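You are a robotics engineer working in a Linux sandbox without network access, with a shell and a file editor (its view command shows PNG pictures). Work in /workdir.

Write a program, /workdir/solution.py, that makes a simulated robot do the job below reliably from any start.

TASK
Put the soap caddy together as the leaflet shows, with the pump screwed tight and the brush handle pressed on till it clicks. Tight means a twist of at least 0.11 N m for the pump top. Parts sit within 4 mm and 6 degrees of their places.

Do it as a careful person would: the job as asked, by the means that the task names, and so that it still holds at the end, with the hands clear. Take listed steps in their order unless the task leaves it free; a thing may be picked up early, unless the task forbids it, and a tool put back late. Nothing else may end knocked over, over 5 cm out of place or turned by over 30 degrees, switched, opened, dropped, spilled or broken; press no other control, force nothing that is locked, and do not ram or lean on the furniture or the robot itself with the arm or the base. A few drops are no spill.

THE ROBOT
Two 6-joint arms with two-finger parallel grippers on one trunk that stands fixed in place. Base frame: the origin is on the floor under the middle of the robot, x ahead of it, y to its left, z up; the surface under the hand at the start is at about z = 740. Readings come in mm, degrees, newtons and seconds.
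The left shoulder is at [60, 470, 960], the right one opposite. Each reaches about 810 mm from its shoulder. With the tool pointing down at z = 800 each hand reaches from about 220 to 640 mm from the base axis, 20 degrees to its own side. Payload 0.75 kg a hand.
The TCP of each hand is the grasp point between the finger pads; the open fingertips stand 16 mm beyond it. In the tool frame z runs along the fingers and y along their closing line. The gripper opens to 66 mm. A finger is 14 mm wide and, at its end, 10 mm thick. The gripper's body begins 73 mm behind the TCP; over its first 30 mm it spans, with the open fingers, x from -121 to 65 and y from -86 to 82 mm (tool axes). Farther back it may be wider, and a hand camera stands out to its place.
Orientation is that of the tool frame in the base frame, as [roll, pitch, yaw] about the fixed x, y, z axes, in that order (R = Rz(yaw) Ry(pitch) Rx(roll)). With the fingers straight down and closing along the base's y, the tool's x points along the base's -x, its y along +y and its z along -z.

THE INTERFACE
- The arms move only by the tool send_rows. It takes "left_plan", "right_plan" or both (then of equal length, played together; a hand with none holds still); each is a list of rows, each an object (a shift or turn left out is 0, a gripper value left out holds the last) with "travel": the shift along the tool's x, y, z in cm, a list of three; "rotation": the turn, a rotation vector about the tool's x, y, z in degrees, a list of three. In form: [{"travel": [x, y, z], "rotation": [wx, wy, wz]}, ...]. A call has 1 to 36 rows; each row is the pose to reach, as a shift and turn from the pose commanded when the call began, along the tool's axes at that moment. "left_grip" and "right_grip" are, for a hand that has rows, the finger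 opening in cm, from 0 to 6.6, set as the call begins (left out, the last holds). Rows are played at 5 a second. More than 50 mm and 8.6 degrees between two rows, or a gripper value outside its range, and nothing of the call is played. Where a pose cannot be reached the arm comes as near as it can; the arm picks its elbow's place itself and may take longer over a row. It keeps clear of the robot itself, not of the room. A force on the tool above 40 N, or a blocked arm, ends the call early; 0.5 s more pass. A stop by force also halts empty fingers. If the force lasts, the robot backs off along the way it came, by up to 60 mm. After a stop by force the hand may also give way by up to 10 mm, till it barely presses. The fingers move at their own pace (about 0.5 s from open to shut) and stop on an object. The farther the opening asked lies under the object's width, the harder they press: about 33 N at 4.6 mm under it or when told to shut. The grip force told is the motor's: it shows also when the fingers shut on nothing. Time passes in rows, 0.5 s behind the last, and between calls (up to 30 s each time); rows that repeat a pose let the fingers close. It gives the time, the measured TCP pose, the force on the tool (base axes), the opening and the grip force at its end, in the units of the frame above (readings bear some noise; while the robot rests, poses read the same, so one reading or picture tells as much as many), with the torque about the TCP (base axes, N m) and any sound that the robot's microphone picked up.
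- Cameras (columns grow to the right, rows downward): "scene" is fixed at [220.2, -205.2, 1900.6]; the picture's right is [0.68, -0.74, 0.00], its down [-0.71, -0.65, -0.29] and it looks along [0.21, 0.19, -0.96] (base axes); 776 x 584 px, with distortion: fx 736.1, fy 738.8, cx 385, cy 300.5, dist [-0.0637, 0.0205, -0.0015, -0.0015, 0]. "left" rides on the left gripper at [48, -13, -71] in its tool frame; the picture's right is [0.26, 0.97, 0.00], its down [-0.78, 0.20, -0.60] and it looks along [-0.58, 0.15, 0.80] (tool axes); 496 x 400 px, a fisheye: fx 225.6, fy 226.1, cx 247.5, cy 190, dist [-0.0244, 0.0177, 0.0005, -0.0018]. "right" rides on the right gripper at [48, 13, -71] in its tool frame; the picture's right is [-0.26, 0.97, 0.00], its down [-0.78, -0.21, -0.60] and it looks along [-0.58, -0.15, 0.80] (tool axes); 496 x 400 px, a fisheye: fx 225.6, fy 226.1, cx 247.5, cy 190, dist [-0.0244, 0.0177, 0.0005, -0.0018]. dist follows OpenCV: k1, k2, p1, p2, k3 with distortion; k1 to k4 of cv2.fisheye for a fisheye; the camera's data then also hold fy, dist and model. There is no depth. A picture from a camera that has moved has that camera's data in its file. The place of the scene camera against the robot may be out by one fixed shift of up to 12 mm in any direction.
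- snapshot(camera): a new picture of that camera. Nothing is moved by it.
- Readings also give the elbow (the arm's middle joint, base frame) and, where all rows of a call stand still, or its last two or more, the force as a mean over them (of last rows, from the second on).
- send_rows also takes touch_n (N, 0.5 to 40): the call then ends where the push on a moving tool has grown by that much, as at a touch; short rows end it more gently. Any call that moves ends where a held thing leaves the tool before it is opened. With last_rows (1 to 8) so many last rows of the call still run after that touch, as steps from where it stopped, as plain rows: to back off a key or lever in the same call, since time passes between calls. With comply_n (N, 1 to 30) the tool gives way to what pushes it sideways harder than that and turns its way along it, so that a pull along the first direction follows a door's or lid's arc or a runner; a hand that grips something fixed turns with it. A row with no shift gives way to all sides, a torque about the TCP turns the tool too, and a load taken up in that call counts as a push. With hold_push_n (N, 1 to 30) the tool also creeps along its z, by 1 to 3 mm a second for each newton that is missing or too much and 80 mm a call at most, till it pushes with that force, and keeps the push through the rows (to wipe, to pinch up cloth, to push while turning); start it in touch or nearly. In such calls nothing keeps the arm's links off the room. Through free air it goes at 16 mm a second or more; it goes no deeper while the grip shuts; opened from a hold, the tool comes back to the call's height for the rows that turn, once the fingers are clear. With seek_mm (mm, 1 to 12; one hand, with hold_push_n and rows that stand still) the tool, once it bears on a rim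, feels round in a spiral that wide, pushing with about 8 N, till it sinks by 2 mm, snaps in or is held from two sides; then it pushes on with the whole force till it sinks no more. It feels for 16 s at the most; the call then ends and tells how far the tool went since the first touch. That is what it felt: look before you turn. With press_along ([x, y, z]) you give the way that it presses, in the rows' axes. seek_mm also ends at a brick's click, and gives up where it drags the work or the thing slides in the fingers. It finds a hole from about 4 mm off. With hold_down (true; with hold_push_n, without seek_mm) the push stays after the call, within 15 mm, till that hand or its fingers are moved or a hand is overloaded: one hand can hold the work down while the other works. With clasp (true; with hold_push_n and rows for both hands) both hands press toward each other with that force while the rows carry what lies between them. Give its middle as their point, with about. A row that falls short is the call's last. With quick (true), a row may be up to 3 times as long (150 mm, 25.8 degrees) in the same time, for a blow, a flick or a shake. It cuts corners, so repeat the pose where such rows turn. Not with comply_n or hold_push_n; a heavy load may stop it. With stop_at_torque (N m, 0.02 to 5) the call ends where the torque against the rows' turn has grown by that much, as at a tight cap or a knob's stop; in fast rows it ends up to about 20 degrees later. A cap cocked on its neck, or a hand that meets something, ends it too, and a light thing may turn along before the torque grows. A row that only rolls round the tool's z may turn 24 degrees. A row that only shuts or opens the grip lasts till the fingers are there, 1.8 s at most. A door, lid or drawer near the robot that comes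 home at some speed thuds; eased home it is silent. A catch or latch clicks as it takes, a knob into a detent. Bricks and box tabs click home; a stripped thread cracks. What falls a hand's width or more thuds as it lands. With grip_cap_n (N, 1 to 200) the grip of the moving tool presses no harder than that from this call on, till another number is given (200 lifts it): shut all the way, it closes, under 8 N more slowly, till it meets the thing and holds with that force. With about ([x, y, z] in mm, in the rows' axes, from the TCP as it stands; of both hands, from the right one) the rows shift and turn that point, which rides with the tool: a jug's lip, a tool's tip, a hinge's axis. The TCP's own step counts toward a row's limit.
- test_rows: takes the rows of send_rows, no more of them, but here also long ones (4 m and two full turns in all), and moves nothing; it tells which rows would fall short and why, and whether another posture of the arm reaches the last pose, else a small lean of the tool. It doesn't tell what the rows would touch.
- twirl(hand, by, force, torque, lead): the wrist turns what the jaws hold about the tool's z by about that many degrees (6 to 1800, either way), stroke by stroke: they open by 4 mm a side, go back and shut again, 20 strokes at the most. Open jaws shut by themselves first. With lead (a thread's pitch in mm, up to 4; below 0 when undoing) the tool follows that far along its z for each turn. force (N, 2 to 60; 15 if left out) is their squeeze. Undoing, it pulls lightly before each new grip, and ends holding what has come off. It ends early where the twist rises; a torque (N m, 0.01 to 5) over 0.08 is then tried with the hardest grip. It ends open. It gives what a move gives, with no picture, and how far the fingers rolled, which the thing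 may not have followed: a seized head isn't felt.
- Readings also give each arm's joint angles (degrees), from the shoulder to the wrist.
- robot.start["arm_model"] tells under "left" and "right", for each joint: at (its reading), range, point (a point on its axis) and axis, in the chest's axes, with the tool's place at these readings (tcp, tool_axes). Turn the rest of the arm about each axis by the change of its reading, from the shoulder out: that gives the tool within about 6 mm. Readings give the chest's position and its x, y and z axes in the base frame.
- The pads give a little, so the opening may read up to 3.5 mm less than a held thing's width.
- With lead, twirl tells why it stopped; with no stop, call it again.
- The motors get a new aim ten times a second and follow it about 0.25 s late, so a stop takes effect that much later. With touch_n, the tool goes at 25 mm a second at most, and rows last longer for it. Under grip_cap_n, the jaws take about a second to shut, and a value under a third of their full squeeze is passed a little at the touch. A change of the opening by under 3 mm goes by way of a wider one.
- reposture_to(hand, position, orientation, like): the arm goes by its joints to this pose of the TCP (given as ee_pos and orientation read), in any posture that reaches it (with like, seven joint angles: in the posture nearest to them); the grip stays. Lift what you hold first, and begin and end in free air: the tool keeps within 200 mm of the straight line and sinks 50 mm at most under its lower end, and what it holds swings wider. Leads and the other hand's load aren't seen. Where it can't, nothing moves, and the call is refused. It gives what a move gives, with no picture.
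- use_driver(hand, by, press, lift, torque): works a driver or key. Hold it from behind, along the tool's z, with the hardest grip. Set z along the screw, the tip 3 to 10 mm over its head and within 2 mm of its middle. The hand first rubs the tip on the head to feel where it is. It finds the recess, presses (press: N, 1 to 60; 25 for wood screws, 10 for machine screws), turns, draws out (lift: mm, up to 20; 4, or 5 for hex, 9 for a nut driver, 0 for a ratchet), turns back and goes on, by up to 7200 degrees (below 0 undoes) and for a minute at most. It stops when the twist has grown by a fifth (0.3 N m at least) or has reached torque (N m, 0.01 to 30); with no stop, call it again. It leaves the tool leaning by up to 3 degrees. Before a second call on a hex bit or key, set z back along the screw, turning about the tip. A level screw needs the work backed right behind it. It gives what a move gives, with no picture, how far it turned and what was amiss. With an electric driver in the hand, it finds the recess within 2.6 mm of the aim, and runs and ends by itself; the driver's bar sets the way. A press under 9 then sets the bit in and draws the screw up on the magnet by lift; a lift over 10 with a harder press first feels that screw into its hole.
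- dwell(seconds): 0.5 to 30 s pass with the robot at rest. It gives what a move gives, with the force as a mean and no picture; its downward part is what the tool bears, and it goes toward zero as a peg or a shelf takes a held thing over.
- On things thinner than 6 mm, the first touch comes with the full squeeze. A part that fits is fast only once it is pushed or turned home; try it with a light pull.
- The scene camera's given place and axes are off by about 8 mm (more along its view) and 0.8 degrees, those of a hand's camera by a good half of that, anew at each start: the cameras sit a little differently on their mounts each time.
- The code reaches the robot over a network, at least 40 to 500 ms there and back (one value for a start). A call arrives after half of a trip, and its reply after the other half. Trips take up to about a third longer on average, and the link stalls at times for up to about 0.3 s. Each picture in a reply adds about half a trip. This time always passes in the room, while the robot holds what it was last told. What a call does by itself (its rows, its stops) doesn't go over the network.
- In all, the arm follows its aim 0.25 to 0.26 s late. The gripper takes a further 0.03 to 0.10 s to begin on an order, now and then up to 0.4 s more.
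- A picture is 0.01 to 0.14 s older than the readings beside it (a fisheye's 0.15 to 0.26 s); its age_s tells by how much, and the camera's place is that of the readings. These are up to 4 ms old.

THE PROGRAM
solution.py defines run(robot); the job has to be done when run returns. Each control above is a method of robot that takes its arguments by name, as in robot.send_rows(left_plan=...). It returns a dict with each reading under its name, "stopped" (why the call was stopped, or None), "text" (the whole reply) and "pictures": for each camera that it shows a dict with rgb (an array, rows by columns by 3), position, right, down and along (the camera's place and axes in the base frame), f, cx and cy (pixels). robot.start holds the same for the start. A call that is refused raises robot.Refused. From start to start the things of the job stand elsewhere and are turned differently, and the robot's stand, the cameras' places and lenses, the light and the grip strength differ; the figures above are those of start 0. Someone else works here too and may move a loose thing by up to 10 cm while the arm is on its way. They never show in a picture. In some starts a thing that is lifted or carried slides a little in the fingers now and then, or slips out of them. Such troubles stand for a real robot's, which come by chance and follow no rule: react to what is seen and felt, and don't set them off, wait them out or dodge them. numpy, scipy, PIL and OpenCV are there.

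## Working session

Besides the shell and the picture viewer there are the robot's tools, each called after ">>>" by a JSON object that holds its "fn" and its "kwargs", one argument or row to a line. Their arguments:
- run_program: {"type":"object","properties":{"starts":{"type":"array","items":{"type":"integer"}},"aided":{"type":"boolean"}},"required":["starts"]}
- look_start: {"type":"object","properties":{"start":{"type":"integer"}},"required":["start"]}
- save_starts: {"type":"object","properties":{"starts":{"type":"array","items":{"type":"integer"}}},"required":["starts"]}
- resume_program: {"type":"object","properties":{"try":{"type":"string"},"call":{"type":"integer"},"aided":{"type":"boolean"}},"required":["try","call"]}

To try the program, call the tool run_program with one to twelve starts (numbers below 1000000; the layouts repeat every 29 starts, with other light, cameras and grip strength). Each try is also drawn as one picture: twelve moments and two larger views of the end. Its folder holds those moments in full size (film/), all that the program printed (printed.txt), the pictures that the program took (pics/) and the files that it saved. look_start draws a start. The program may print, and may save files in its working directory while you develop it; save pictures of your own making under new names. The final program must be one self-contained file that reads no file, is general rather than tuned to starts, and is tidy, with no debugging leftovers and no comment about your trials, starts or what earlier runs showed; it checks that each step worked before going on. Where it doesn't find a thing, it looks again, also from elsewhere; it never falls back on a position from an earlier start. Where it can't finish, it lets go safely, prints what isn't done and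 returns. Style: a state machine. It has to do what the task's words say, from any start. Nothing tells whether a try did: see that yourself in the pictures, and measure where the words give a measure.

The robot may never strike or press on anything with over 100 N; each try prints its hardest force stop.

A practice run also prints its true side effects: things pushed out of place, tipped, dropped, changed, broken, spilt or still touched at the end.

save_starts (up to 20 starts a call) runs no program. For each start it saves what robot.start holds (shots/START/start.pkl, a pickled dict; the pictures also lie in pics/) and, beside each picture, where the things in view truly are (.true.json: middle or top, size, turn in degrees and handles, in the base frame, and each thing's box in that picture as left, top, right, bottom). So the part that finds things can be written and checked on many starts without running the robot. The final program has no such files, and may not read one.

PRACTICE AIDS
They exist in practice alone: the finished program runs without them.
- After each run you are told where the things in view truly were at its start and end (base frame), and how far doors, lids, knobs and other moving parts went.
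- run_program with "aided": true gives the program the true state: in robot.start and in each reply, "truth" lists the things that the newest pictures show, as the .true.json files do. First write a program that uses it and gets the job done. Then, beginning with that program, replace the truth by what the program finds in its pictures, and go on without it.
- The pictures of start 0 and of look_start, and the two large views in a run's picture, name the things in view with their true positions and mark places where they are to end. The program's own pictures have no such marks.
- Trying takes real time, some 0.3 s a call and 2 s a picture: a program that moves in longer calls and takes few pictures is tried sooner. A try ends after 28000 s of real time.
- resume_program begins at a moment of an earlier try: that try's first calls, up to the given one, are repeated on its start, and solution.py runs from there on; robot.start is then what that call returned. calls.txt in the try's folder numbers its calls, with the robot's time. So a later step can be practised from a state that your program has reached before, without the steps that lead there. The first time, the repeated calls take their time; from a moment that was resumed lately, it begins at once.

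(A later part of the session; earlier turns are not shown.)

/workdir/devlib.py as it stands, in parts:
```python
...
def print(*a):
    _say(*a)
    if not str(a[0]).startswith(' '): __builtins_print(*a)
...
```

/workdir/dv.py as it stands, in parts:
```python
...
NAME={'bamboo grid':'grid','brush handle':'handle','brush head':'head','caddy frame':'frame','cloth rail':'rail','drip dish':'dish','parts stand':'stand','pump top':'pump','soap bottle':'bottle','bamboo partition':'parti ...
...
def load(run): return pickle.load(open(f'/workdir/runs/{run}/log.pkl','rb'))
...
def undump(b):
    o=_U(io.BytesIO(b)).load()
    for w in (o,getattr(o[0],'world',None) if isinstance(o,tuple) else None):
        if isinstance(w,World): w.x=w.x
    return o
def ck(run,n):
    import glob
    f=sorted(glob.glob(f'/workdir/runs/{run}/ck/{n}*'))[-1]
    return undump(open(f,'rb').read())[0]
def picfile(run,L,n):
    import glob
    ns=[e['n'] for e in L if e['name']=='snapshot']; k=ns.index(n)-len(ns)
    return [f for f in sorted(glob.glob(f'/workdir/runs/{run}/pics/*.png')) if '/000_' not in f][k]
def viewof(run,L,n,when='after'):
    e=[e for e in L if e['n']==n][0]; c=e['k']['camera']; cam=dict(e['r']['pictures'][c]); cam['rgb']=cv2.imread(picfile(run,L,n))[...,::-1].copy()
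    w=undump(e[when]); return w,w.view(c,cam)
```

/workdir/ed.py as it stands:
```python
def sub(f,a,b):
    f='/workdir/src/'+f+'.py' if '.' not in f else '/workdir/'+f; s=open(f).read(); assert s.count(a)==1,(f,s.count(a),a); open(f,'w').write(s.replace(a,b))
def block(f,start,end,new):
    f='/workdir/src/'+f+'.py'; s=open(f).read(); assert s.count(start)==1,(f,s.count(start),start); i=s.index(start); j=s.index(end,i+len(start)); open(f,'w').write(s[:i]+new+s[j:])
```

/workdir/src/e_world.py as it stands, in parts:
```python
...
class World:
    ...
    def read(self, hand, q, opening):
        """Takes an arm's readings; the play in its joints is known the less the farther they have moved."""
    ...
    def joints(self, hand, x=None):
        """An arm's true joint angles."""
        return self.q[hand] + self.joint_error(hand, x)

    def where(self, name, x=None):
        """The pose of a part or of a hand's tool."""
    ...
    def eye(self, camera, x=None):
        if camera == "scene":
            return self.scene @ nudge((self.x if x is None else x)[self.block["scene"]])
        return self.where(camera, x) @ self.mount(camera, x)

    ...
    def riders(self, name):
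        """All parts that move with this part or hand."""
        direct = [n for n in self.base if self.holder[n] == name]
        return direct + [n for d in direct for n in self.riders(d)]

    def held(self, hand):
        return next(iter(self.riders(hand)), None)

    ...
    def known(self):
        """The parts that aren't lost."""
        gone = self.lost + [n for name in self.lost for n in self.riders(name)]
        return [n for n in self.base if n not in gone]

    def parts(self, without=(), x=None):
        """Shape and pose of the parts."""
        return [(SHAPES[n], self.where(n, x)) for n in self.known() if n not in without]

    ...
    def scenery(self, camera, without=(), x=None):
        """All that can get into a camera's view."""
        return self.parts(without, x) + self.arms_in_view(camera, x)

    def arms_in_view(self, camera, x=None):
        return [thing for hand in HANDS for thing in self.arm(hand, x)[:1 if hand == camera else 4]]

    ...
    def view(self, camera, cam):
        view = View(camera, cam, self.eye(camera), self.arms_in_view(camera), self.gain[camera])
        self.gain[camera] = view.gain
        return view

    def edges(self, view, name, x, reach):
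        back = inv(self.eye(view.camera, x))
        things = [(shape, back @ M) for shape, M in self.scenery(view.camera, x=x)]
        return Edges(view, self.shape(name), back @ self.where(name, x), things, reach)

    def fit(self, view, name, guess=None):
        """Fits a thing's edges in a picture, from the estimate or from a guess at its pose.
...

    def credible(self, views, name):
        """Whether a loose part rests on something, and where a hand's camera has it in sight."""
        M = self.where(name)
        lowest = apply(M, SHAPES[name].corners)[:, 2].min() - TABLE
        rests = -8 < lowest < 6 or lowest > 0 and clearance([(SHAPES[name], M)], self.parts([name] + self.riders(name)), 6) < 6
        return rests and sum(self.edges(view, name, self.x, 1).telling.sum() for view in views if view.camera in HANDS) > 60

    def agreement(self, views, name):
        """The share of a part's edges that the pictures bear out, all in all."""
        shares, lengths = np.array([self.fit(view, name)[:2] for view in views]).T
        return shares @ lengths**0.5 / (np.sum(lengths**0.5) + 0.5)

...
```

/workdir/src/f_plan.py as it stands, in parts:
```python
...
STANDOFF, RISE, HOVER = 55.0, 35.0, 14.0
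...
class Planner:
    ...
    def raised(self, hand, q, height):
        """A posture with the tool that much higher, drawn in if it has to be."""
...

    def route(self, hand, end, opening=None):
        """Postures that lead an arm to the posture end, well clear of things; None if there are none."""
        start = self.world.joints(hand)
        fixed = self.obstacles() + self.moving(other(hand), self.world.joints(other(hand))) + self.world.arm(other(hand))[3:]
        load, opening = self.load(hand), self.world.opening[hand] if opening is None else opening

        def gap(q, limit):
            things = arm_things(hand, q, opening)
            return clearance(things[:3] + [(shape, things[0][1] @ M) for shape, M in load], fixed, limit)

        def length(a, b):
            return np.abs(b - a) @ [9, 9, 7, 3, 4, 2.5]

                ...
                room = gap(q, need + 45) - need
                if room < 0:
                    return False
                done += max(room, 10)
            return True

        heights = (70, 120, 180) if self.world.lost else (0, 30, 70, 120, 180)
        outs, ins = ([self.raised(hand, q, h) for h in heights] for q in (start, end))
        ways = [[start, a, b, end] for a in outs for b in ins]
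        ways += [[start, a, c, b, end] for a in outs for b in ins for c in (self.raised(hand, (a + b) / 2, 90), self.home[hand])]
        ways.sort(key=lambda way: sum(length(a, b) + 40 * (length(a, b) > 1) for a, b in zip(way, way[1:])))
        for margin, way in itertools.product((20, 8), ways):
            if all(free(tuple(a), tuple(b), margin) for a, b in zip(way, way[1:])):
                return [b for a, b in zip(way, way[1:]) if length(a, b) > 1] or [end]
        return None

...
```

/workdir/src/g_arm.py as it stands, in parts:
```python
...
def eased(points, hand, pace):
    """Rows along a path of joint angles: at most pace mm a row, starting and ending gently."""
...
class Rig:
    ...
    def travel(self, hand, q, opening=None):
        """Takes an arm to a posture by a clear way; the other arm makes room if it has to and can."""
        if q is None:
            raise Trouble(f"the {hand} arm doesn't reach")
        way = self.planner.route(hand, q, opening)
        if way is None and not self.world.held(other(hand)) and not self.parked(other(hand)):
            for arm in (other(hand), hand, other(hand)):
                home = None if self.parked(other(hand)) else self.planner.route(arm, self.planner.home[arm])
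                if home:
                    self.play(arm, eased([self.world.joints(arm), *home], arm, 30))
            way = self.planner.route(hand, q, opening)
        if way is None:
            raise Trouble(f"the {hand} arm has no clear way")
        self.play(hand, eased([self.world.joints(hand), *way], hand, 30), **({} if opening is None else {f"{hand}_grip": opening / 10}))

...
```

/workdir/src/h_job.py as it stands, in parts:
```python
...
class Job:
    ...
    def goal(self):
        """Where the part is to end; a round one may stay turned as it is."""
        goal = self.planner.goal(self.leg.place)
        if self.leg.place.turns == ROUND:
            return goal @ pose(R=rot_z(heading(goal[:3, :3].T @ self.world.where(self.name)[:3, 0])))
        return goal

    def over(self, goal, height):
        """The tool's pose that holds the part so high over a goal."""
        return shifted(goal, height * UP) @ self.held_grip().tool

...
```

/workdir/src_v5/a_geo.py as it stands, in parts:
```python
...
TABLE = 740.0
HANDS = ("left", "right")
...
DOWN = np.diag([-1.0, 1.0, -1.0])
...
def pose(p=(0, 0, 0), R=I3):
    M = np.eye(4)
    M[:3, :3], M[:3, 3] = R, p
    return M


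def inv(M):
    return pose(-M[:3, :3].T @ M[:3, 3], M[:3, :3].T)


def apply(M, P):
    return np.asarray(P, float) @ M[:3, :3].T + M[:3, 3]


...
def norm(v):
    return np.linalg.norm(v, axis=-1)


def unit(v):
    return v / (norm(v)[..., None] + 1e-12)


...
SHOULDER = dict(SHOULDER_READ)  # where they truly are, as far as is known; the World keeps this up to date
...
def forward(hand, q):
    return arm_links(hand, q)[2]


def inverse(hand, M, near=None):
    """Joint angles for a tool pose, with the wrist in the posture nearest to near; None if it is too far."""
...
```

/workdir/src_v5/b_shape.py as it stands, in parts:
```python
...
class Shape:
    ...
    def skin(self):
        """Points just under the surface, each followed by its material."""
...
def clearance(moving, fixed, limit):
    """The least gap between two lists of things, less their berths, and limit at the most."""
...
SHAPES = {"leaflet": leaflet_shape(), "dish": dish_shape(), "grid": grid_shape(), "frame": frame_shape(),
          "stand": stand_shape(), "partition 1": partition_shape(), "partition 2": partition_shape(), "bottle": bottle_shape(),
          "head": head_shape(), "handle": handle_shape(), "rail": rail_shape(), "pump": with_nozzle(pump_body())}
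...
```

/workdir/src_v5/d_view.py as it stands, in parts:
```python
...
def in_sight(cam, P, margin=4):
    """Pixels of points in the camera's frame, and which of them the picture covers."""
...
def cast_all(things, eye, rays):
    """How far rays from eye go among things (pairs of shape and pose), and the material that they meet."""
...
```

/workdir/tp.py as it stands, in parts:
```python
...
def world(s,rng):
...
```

```bash
cd /workdir; export OMP_NUM_THREADS=1 OPENBLAS_NUM_THREADS=1; cat > t22.py <<'E'
from dv import *
import glob
if len(sys.argv)<3:
    job=ck('041_start181','135_choose'); w=job.world; print(w.where('partition 1'),w.where('partition 2'),clearance([(SHAPES['partition 1'],w.where('partition 1'))],w.parts(['partition 1']),10))
for R in sorted(glob.glob('runs/'+sys.argv[1])):
  o=[]
  for f in sorted(glob.glob(R+'/ck/*_carry.pkl')):
    job=undump(open(f,'rb').read())[0]; w=job.world; w.x=w.x; P=job.planner; place=job.leg.place; hand=job.hand; P.cramped=getattr(P,'cramped',False)
    q=inverse(hand,job.over(P.goal(place),0 if job.leg.then else place.entry+HOVER))
    if q is None: continue
    if not job.leg.then: q=P.raised(hand,q,25)
    way=P.route(hand,q)
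    if way is None: o.append(job.name[:4]+':None'); continue
    G=inv(w.where(hand))@w.where(job.name); S=SHAPES[job.name]
    rows=eased([w.joints(hand),*way],hand,30)
    mid=np.array([apply(forward(hand,r)@G,S.middle) for r in rows]); low=np.array([apply(forward(hand,r)@G,S.corners)[:,2].min() for r in rows])-TABLE
    out=max(0,min(mid[0,0],mid[-1,0],P.area[0,0]+40)-mid[:,0].min())
    o.append(f"{job.name[:4]}{'*'*bool(job.leg.then)}:{len(rows)}r,{low.max():.0f}"+(f'(+{low.max()-max(low[0],low[-1]):.0f})' if low.max()>max(low[0],low[-1])+25 else '')+(f' OUT{out:.0f}' if out>5 else '')+' HOME'*any(np.abs(x-P.home[hand]).max()<1 for x in way))
  print(R[5:],' '.join(o),flush=True)
E
(python t22.py '041*' > p0.txt &  python t22.py '040*' x > p1.txt; wait); cat p0.txt p1.txt
```

```text
[[  0.01  -1.     0.01 418.83]
 [ -0.02   0.01   1.   109.1 ]
 [ -1.    -0.01  -0.02 748.97]
 [  0.     0.     0.     1.  ]] [[  0.01   1.    -0.01 625.36]
 [ -1.     0.01   0.   -54.55]
 [  0.     0.01   1.   748.  ]
 [  0.     0.     0.     1.  ]] -3.4138749678825073
041_start173 grid:45r,96(+31) fram:18r,66 fram:4r,66 part:21r,117 part:17r,117 bott:26r,138 pump:28r,182(+141) pump:30r,216(+49) head:16r,159(+42) hand:14r,102 rail:36r,209(+134)
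041_start177 grid:13r,143(+77) fram:16r,66 fram:12r,66 part:18r,116 part:16r,166(+49) bott:16r,168(+37) pump:34r,139(+97) pump:22r,167 head:13r,160(+42) hand:15r,148(+49) rail:37r,221(+146)
041_start178 pump:28r,118(+74) grid:31r,124(+58) fram:17r,135(+69) part:19r,117 part:14r,117 bott:18r,131 pump:24r,167 head:17r,117 hand:20r,103 rail*:22r,77(+43) rail:19r,142(+66)
041_start179 grid:12r,126(+86) grid:12r,66 fram:27r,94(+29) part:16r,117 part:17r,117 bott:28r,177(+46) pump:22r,141(+101) pump:25r,181 head:15r,159(+43) hand:15r,102 hand:14r,134(+45) hand:26r,179(+80) rail:33r,207(+131)
041_start180 pump:15r,42 grid:46r,150(+84) fram:17r,94(+28) part:15r,117 part:4r,117 part:14r,140 bott:33r,212(+81) pump:21r,192(+25) head:20r,163(+46) hand:19r,136(+37) hand:7r,120 rail:34r,207(+131)
041_start181 grid:33r,103(+38) fram:17r,139(+73) part*:21r,135(+87) part:38r,175(+59) OUT20 HOME
041_start182 grid:20r,197(+131) fram:28r,156(+90) fram*:24r,156(+65) fram:None part:22r,161(+44) part:17r,165(+49) bott:13r,131 pump:30r,167 head:26r,182(+66) hand:13r,157(+58) rail:42r,207(+132)
041_start5156 grid:22r,90 fram:19r,66 fram:4r,66 fram:4r,66 part:19r,117 part:34r,117 bott:18r,179(+48) pump:28r,167 head:15r,117 hand:15r,124(+25) rail*:26r,95(+57) rail:21r,128(+52)
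041_start57 grid:45r,95(+30) fram:17r,65 part:21r,117 part:17r,117 bott:27r,137 pump:33r,225(+184) HOME pump:22r,167 head:14r,116 hand:15r,103 rail:33r,206(+131)
041_start81 grid:22r,90(+25) grid:8r,65 fram:19r,66 part:19r,117 part:3r,117 part:34r,117 bott:19r,177(+46) pump:43r,160(+120) pump:28r,183 head:15r,117 hand:15r,124(+25) rail*:23r,119 rail*:18r,73 rail*:12r,102 rail:None
040_start116 grid:13r,137(+72) fram:17r,66 part:19r,117 part:3r,117 part:16r,116 bott:19r,198(+68) pump:19r,66(+26) pump:28r,183 head:14r,117 hand:58r,199(+100) OUT20 HOME hand:54r,193(+94) OUT23 HOME hand:36r,202(+103) OUT49 HOME rail:34r,208(+133)
040_start124 grid:31r,159(+118) grid:39r,155(+89) fram:28r,157(+91) part:23r,182(+65) OUT7 part:17r,166(+49) bott:13r,131 pump:30r,167 head:25r,144(+27) hand:12r,158(+59) rail:42r,214(+139)
040_start135 pump:17r,130(+84) grid:30r,126(+60) fram:30r,156(+90) fram:4r,66 fram:3r,66 fram:3r,66 fram:3r,66 fram:3r,66 fram:33r,130(+71) OUT25 HOME fram:16r,94(+29) part:19r,117 part:16r,164(+47) bott:16r,131 pump:22r,195(+28) head:15r,158(+42) hand:14r,152(+53) rail:32r,167(+92)
040_start172 grid:15r,156(+90) fram:18r,137(+71) part:21r,117 part:33r,117 bott:17r,168(+37) pump:23r,167 head:16r,157(+40) hand:15r,151(+53) rail:35r,208(+132)
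040_start173 grid:47r,151(+85) fram:17r,66 part:21r,117 part:17r,116 bott:26r,137
040_start174 grid:10r,66 fram:16r,66 part:19r,117 part:31r,132 bott:19r,196(+65) bott:3r,131 bott:4r,131 bott:7r,131 pump:18r,77(+37) pump:30r,167 head:15r,117 hand:16r,128(+29) rail:34r,204(+128) rail:5r,75
040_start175 pump:16r,105(+63) grid:30r,108(+42) fram:18r,66 part:18r,117 part:4r,117 part:15r,117 bott:32r,161(+30) pump:26r,167 pump:6r,167 head:45r,117 hand:16r,152(+53) rail:42r,213(+139)
040_start176 grid:32r,68 fram:17r,138(+72) part:18r,117 part:17r,181(+64) bott:30r,157(+26) pump:18r,149(+109) pump:24r,197(+30) head:13r,161(+45) hand:17r,163(+64) rail:33r,206(+131)
040_start31 grid:33r,103(+37) fram:17r,99(+34) fram:4r,66 part:18r,117 part:16r,165(+48) bott:29r,159(+28) pump:18r,161(+119) pump:23r,194(+27) head:13r,162(+45) head:7r,116 hand:18r,81(+42) hand:23r,190(+92) rail:33r,206(+131)
040_start5156 
```

```bash
cd /workdir; export OMP_NUM_THREADS=1 OPENBLAS_NUM_THREADS=1; python - <<'E'
from ed import *
sub('f_plan','''        ways = [[start, a, b, end] for a in outs for b in ins]
        ways += [[start, a, c, b, end] for a in outs for b in ins for c in (self.raised(hand, (a + b) / 2, 90), self.home[hand])]
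        ways.sort(key=lambda way: sum(length(a, b) + 40 * (length(a, b) > 1) for a, b in zip(way, way[1:])))
        for margin, way in itertools.product((20, 8), ways):
''','''        hubs = [inverse(hand, pose((*self.area.mean(0) + [0, side * np.sign(SHOULDER[hand][1])], z), DOWN))
                for side in (120, 240) for z in (900, 980)]
        ways = [[start, a, b, end] for a in outs for b in ins]
        ways += [[start, a, c, b, end] for a in outs for b in ins for c in (self.raised(hand, (a + b) / 2, 90), *([] if load else [self.home[hand]]))]
        ways += [[start, a, np.r_[c[:5], (a[5] + b[5]) / 2], b, end] for a in outs for b in ins for c in hubs if load and c is not None]
        ways.sort(key=lambda way: sum(length(a, b) + 40 * (length(a, b) > 1) for a, b in zip(way, way[1:])))
        for margin, way in itertools.product((20, 8), ways):
''')
E
(python t22.py '041*' x > p0.txt &  python t22.py '040*' x > p1.txt; wait); cat p0.txt p1.txt | grep -E "181|start57|116|135|182|start81|None|OUT"
```

```text
041_start173 grid:45r,96(+31) fram:18r,66 fram:4r,66 part:21r,117 part:17r,117 bott:26r,138 pump:28r,182(+141) pump:30r,216(+49) head:16r,116 hand:14r,102 rail:36r,209(+134)
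041_start177 grid:13r,143(+77) fram:16r,66 fram:12r,66 part:18r,116 part:16r,166(+49) bott:16r,168(+37) pump:34r,139(+97) pump:22r,167 head:13r,160(+42) hand:15r,148(+49) rail:37r,221(+146)
041_start178 pump:28r,118(+74) grid:31r,124(+58) fram:17r,135(+69) part:19r,117 part:14r,117 bott:18r,131 pump:24r,167 head:17r,117 hand:20r,103 rail*:22r,77(+43) rail:19r,142(+66)
041_start179 grid:12r,126(+86) grid:12r,66 fram:27r,94(+29) part:16r,117 part:17r,117 bott:28r,177(+46) pump:22r,141(+101) pump:25r,181 head:15r,159(+43) hand:15r,102 hand:14r,134(+45) hand:26r,179(+80) rail:33r,207(+131)
041_start181 grid:31r,194(+128) fram:17r,139(+73) part*:21r,135(+87) part:20r,162(+45)
041_start182 grid:20r,197(+131) fram:27r,114(+48) fram*:24r,156(+65) fram:None part:22r,161(+44) part:17r,165(+49) bott:13r,131 pump:30r,167 head:24r,116 hand:13r,157(+58) rail:42r,207(+132)
041_start57 grid:45r,95(+30) fram:17r,65 part:21r,117 part:17r,117 bott:27r,137 pump:26r,138(+95) pump:22r,167 head:16r,116 hand:15r,103 rail:33r,206(+131)
041_start81 grid:22r,90(+25) grid:8r,65 fram:19r,66 part:19r,117 part:3r,117 part:34r,117 bott:19r,177(+46) pump:43r,160(+120) pump:28r,183 head:15r,117 hand:15r,124(+25) rail*:23r,119 rail*:18r,73 rail*:12r,102 rail:None
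040_start116 grid:13r,137(+72) fram:17r,66 part:19r,117 part:3r,117 part:16r,116 bott:19r,198(+68) pump:19r,66(+26) pump:28r,183 head:14r,117 hand:34r,149(+50) hand:None hand:19r,120 rail:34r,208(+133)
040_start124 grid:31r,159(+118) grid:39r,155(+89) fram:27r,112(+46) part:23r,182(+65) OUT7 part:17r,166(+49) bott:13r,131 pump:30r,167 head:25r,144(+27) hand:12r,158(+59) rail:42r,214(+139)
040_start135 pump:20r,135(+90) grid:30r,126(+60) fram:26r,66 fram:4r,66 fram:3r,66 fram:3r,66 fram:3r,66 fram:3r,66 fram:29r,127(+68) fram:16r,109(+44) part:19r,117 part:16r,164(+47) bott:16r,131 pump:22r,195(+28) head:15r,158(+42) hand:14r,152(+53) rail:32r,203(+128)
040_start173 grid:47r,151(+85) fram:17r,66 part:21r,117 part:17r,116 bott:26r,137
040_start176 grid:32r,68 fram:16r,111(+45) part:18r,117 part:17r,181(+64) bott:30r,157(+26) pump:18r,149(+109) pump:24r,197(+30) head:13r,161(+45) hand:17r,163(+64) rail:33r,206(+131)
040_start31 grid:33r,103(+37) fram:16r,114(+48) fram:4r,66 part:18r,117 part:16r,165(+48) bott:29r,159(+28) pump:18r,161(+119) pump:23r,194(+27) head:13r,162(+45) head:7r,116 hand:18r,81(+42) hand:23r,128(+29) rail:33r,206(+131)
```

```bash
cd /workdir; export OMP_NUM_THREADS=1 OPENBLAS_NUM_THREADS=1; python - <<'E'
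from ed import *
block('f_plan','''        hubs = [inverse(hand, pose((*self.area''','''        ways.sort(''','''        hubs = [self.home[hand]]
        if load and over_table:
            middles = [self.area.mean(0) + [0, side * np.sign(SHOULDER[hand][1])] for side in (120, 240)]
            hubs = [q for q in (inverse(hand, pose((*xy, z), DOWN)) for xy in middles for z in (900, 980)) if q is not None]
        ways = [[start, a, b, end] for a in outs for b in ins]
        ways += [[start, a, np.r_[c[:5], (a[5] + b[5]) / 2], b, end] for a in outs for b in ins for c in (self.raised(hand, (a + b) / 2, 90), *hubs)]
''')
sub('f_plan','''    def route(self, hand, end, opening=None):
        """Postures that lead an arm to the posture end, well clear of things; None if there are none."""''','''    def route(self, hand, end, opening=None, over_table=True):
        """Postures that lead an arm to the posture end, well clear of things and with a load kept over the table; None if there are none."""''')
sub('g_arm','''            way = self.planner.route(hand, q, opening)
        if way is None:
''','''            way = self.planner.route(hand, q, opening)
        if way is None and self.world.held(hand):
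            way = self.planner.route(hand, q, opening, over_table=False)
        if way is None:
''')
E
cat > t23.py <<'E'
from dv import *
import glob,re
for R in sorted(glob.glob('runs/04[01]*')+glob.glob('runs/039*')):
    R=R[5:]; cks=sorted(glob.glob(f'runs/{R}/ck/*')); L=None
    for a,b in zip(cks,cks[1:]):
        if a.endswith('seek.pkl') and not b.endswith('finish.pkl'):
            n=int(b.split('/')[-1][:3]); job=undump(open(b,'rb').read())[0]; w=job.world; name=job.name; L=L or load(R)['log']
            if name not in w.known(): continue
            es=[e for e in L if e['name']=='snapshot' and n-2<e['n']<=n and 'after' in e]
            o=[]
            for e in es:
                _,v=viewof(R,L,e['n']); w.x=w.x; v.eye=w.eye(v.camera); v.arms=w.arms_in_view(v.camera)
                ed=w.edges(v,name,w.x,1)
                S=SHAPES[name]; P=apply(w.where(name),S.skin[:,:3]); rays=unit(P-v.eye[:3,3])
                far,what=cast_all(w.scenery(v.camera),v.eye[:3,3],rays); f2,w2=cast_all([(S,w.where(name))],v.eye[:3,3],rays)
                uv,seen=in_sight(v.cam,apply(inv(v.eye),P)); seen&=(f2<far+.01)&np.isfinite(f2)
                c,r=np.rint(uv[seen]).astype(int).T
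                o.append((int(seen.sum()),round(float(v.like[r,c,w2[seen]].mean()),2) if seen.any() else None,round(w.fit(v,name)[0],2)))
            T=[t['centre'] for e in es[-1:] for t in e['r'].get('truth',[]) if NAME.get(t['name'],'-') in name and 'centre' in t]
            print(R,n,name,o,round(min([norm(apply(w.where(name),SHAPES[name].middle)-t) for t in T] or [-1])),flush=True)
E
python t23.py 2>&1 | sed 's/np.float64//g'
```

```text
040_start116 416 handle [(239, 1.0, (0.99)), (239, 0.97, (0.97))] 3
040_start116 448 handle [(239, 0.99, (0.95)), (239, 0.93, (0.98))] 3
040_start135 25 pump [(238, 0.69, (0.92)), (238, 0.81, (0.94))] 2
040_start172 39 grid [(213, 1.0, (1.0)), (240, 0.69, (0.88))] 1
040_start174 38 grid [(223, 0.89, (0.99)), (225, 1.0, (1.0))] 2
040_start31 480 handle [(239, 1.0, (0.99))] 3
041_start177 76 frame [(192, 0.95, (0.95)), (233, 0.99, (0.98))] 4
041_start179 466 handle [(239, 0.96, (0.7))] 10
041_start180 420 head [(238, 0.96, (0.97))] 3
041_start181 135 partition 1 [(102, 0.23, (0.89)), (118, 0.2, (0.77))] 289
041_start182 79 frame [(197, 1.0, (0.97)), (222, 0.97, (0.98))] 4
041_start5156 38 pump [(238, 0.93, (0.97)), (238, 0.77, (0.93))] 1
041_start81 42 grid [(225, 1.0, (0.99)), (240, 1.0, (1.0))] 3
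041_start81 485 rail [(237, 0.88, (0.96)), (232, 0.96, (0.97))] 6
041_start81 510 rail [(230, 0.97, (0.95)), (186, 0.97, (0.92))] 5
```

```bash
cd /workdir; export OMP_NUM_THREADS=1 OPENBLAS_NUM_THREADS=1; python - <<'E'
from ed import *
block('e_world','''    def credible(self''','''    def agreement(''','''    def colour_match(self, view, name):
        """How well a picture's colours suit a part, at points spread over what is in sight of it."""
        eye, M = self.eye(view.camera), self.where(name)
        points = apply(M, SHAPES[name].skin[:, :3])
        rays = unit(points - eye[:3, 3])
        far, what = cast_all([(SHAPES[name], M)], eye[:3, 3], rays)
        uv, seen = in_sight(view.cam, apply(inv(eye), points))
        seen &= far < cast_all(self.scenery(view.camera, [name]), eye[:3, 3], rays)[0]
        col, row = np.rint(uv[seen]).astype(int).T
        return view.like[row, col, what[seen]]

    def credible(self, views, name):
        """Whether a loose part rests on something, and where a hand's camera has it in sight and sees its colours."""
        M, views = self.where(name), [view for view in views if view.camera in HANDS]
        lowest = apply(M, SHAPES[name].corners)[:, 2].min() - TABLE
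        rests = -8 < lowest < 6 or lowest > 0 and clearance([(SHAPES[name], M)], self.parts([name] + self.riders(name)), 6) < 6
        return rests and sum(self.edges(view, name, self.x, 1).telling.sum() for view in views) > 60 \\
            and np.concatenate([self.colour_match(view, name) for view in views]).mean() > 0.35

''')
E
cat > t24.py <<'E'
from dv import *
import glob,collections
D=collections.defaultdict(list)
for R in sorted(glob.glob('runs/'+sys.argv[1])):
    R=R[5:]; L=load(R)['log']
    for e in [e for e in L if 'after' in e][::4]:
        w,v=viewof(R,L,e['n'])
        for note in e['notes']:
            if '/' in note:
                name,s=note.rsplit(' ',1)
                if float(s.split('/')[0])>.85 and name in w.known() and w.holder[name] in (None,'stand'):
                    c=w.colour_match(v,name)
                    if len(c)>100: D[name].append(c.mean())
for n in D: print(n,len(D[n]),np.percentile(D[n],[0,1,5,25,50]))
E
(python t24.py '041*' > p0.txt &  python t24.py '040*' > p1.txt; wait); cat p0.txt p1.txt; grep -v -E '^   look' runs/041_start179/trace.txt | cut -c1-170 | grep -B14 -A22 "^In press"
```

```text
dish 88 [0.57 0.67 0.72 0.86 0.9 ]
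rail 106 [0.76 0.83 0.88 0.94 0.96]
frame 31 [0.95 0.96 0.97 0.98 0.98]
grid 33 [0.77 0.84 0.97 0.99 0.99]
stand 123 [0.58 0.59 0.74 0.89 0.94]
head 29 [0.84 0.84 0.85 0.9  0.94]
handle 29 [0.92 0.93 0.95 0.99 1.  ]
partition 1 25 [0.98 0.98 0.99 0.99 1.  ]
partition 2 31 [0.97 0.97 0.99 0.99 1.  ]
bottle 55 [0.69 0.7  0.72 0.79 0.84]
pump 28 [0.46 0.53 0.72 0.79 0.84]
frame 31 [0.87 0.89 0.96 0.97 0.98]
rail 96 [0.78 0.82 0.86 0.93 0.95]
pump 41 [0.66 0.69 0.75 0.83 0.89]
grid 31 [0.83 0.84 0.87 0.98 0.99]
stand 115 [0.62 0.73 0.79 0.89 0.94]
bottle 43 [0.7  0.7  0.71 0.77 0.81]
head 48 [0.75 0.75 0.77 0.86 0.92]
partition 1 22 [0.97 0.97 0.99 0.99 1.  ]
partition 2 23 [0.97 0.97 0.98 0.99 1.  ]
dish 75 [0.68 0.7  0.85 0.91 0.94]
handle 42 [0.88 0.88 0.89 0.97 0.99]
425 carry handle t=982 real=1973
426 watch handle t=987 real=1978
427 insert handle t=994 real=1991
    arrive [0.  1.7 0.7] [ 0.8  1.1 -3.3  0.5  0.7  2.6]
  hover [ 0.8  0.8 15.3 -0.1 -0.4  0. ] [0.3 0.3 0.4 0.5 0.5 3.4]
    arrive [-1.4 -0.5 -2.4] [ 1.5  3.9 -2.3 -1.2  3.5  0.1]
    arrive [0.6 0.9 1.5] [ 0.9 -0.2 -2.7 -2.1  1.2  0.7]
    arrive [0.6 0.9 0.3] [ 0.1  1.3 -3.  -0.1  0.8 -0.7]
    arrive [0.3 0.5 0.4] [ 0.2  1.1 -2.8 -0.5  1.7  0.5]
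  settled [ 0.6  0.1 13.4 -0.  -0.  -0. ]
  lowered -4.0 [ 2.9  2.7  0.9  0.3 -0.6  0. ]
438 press handle t=1020 real=2032
  pressed [ 0.4  6.1 -4.5  0.6 -0.1 -0. ] [-1.1, -2.1, 22.2] 0
  pressed [-0.3  6.4 -5.1  1.  -0.  -0. ] [0.0, -0.6, 36.6] 0
In press: the handle doesn't go home
444 recover handle t=1029 real=2072
   adopt handle [0.71] [0. 0. 0. 0. 0. 0.]
   adopt handle [0.72, 0.78, 0.79, 0.39, 0.83] [ 26.2  18.5  12.1  28.4 -38.5  -3.9]
447 choose handle t=1037 real=2097
447 carry handle t=1037 real=2108
448 insert handle t=1052 real=2124
451 press handle t=1056 real=2132
452 release handle t=1058 real=2133
456 check handle t=1063 real=2139
   adopt handle [0.39] [0. 0. 0. 0. 0. 0.]
   adopt handle [0.41] [0. 0. 0. 0. 0. 0.]
In check: the handle isn't where it should be
457 recover handle t=1063 real=2142
461 choose handle t=1069 real=2146
461 seek handle t=1069 real=2146
   adopt handle [0.35, 0.58, 0.73, 0.61, 0.76, 0.0] [-29.6 -21.3  42.3 -76.3  95.5 -14. ]
466 choose handle t=1092 real=2199
467 approach handle t=1092 real=2205 right cost 3.2 z [ 0.7  0.7 -0. ] at [-6.7 -6.7 43. ] w 39.6 to head False
   adopt handle [0.69] [0. 0. 0. 0. 0. 0.]
   adopt handle [0.72] [ 5.1  3.7  2.6 -0.4 -3.6  0. ]
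473 grip handle t=1111 real=2226
    arrive [-0.7 -0.5 -1.3] [ 0.4  0.5  2.2 -0.7 -1.9 -1.7]
```

```bash
cd /workdir && ls && wc -l src/*.py && cat mk.sh && ls runs | tail -15
```

```text
__pycache__
ba.py
ba0.pkl
ba1.pkl
ba2.pkl
ba2.py
ba3.pkl
ba3.py
ba4.pkl
bav.py
chk.py
cm.py
cpix.pkl
cpix2.pkl
cs2.py
cs3.py
cstat.pkl
cstat.py
dev.json
devlib.py
dump.py
dv.py
e1.py
e10.py
e2.py
e3.py
e4.py
e5.py
e6.py
e7.py
e8.py
e9.py
ed.py
ent.py
exp1.py
exp2.py
exp3.py
exp4.py
explib.py
fing.pkl
fing.py
fing2.py
geo.py
jc.py
kin.py
ks.py
mdl.py
mk.sh
mont.py
mv.py
ov.py
ov2.py
p0.txt
p1.txt
parts0.py
pics
pumps.py
pumps0.pkl
pumps1.pkl
rd.py
runs
shots
show.py
solution.py
src
src_v1
src_v2
src_v3
src_v4
src_v5
st.py
start0
t.py
t1.py
t10.py
t11.py
t12.py
t13.py
t14.py
t15.py
t16.py
t17.py
t18.py
t19.py
t2.py
t20.py
t21.py
t22.py
t23.py
t24.py
t3.py
t4.py
t5.py
t6.py
t7.py
t8.py
t9.py
tc.py
tf.py
tk.py
tp.py
tp2.py
tp3.py
tr.py
ts.py
tx.py
v
vd.py
vd1.pkl
vd2.pkl
vd2.py
   178 src/a_geo.py
   287 src/b_shape.py
    48 src/c_hand.py
   241 src/d_view.py
   560 src/e_world.py
   534 src/f_plan.py
   262 src/g_arm.py
   637 src/h_job.py
  2747 total
#!/bin/bash
# usage: mk.sh extra files...   builds solution.py from src
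cd /workdir; cat src/[a-z]_*.py | grep -v '^from [a-z]_[a-z]* import \*' > solution.py; for f in "$@"; do cat $f >> solution.py; done; python -m py_compile solution.py
040_start174
040_start175
040_start176
040_start31
040_start5156
041_start173
041_start177
041_start178
041_start179
041_start180
041_start181
041_start182
041_start5156
041_start57
041_start81
```

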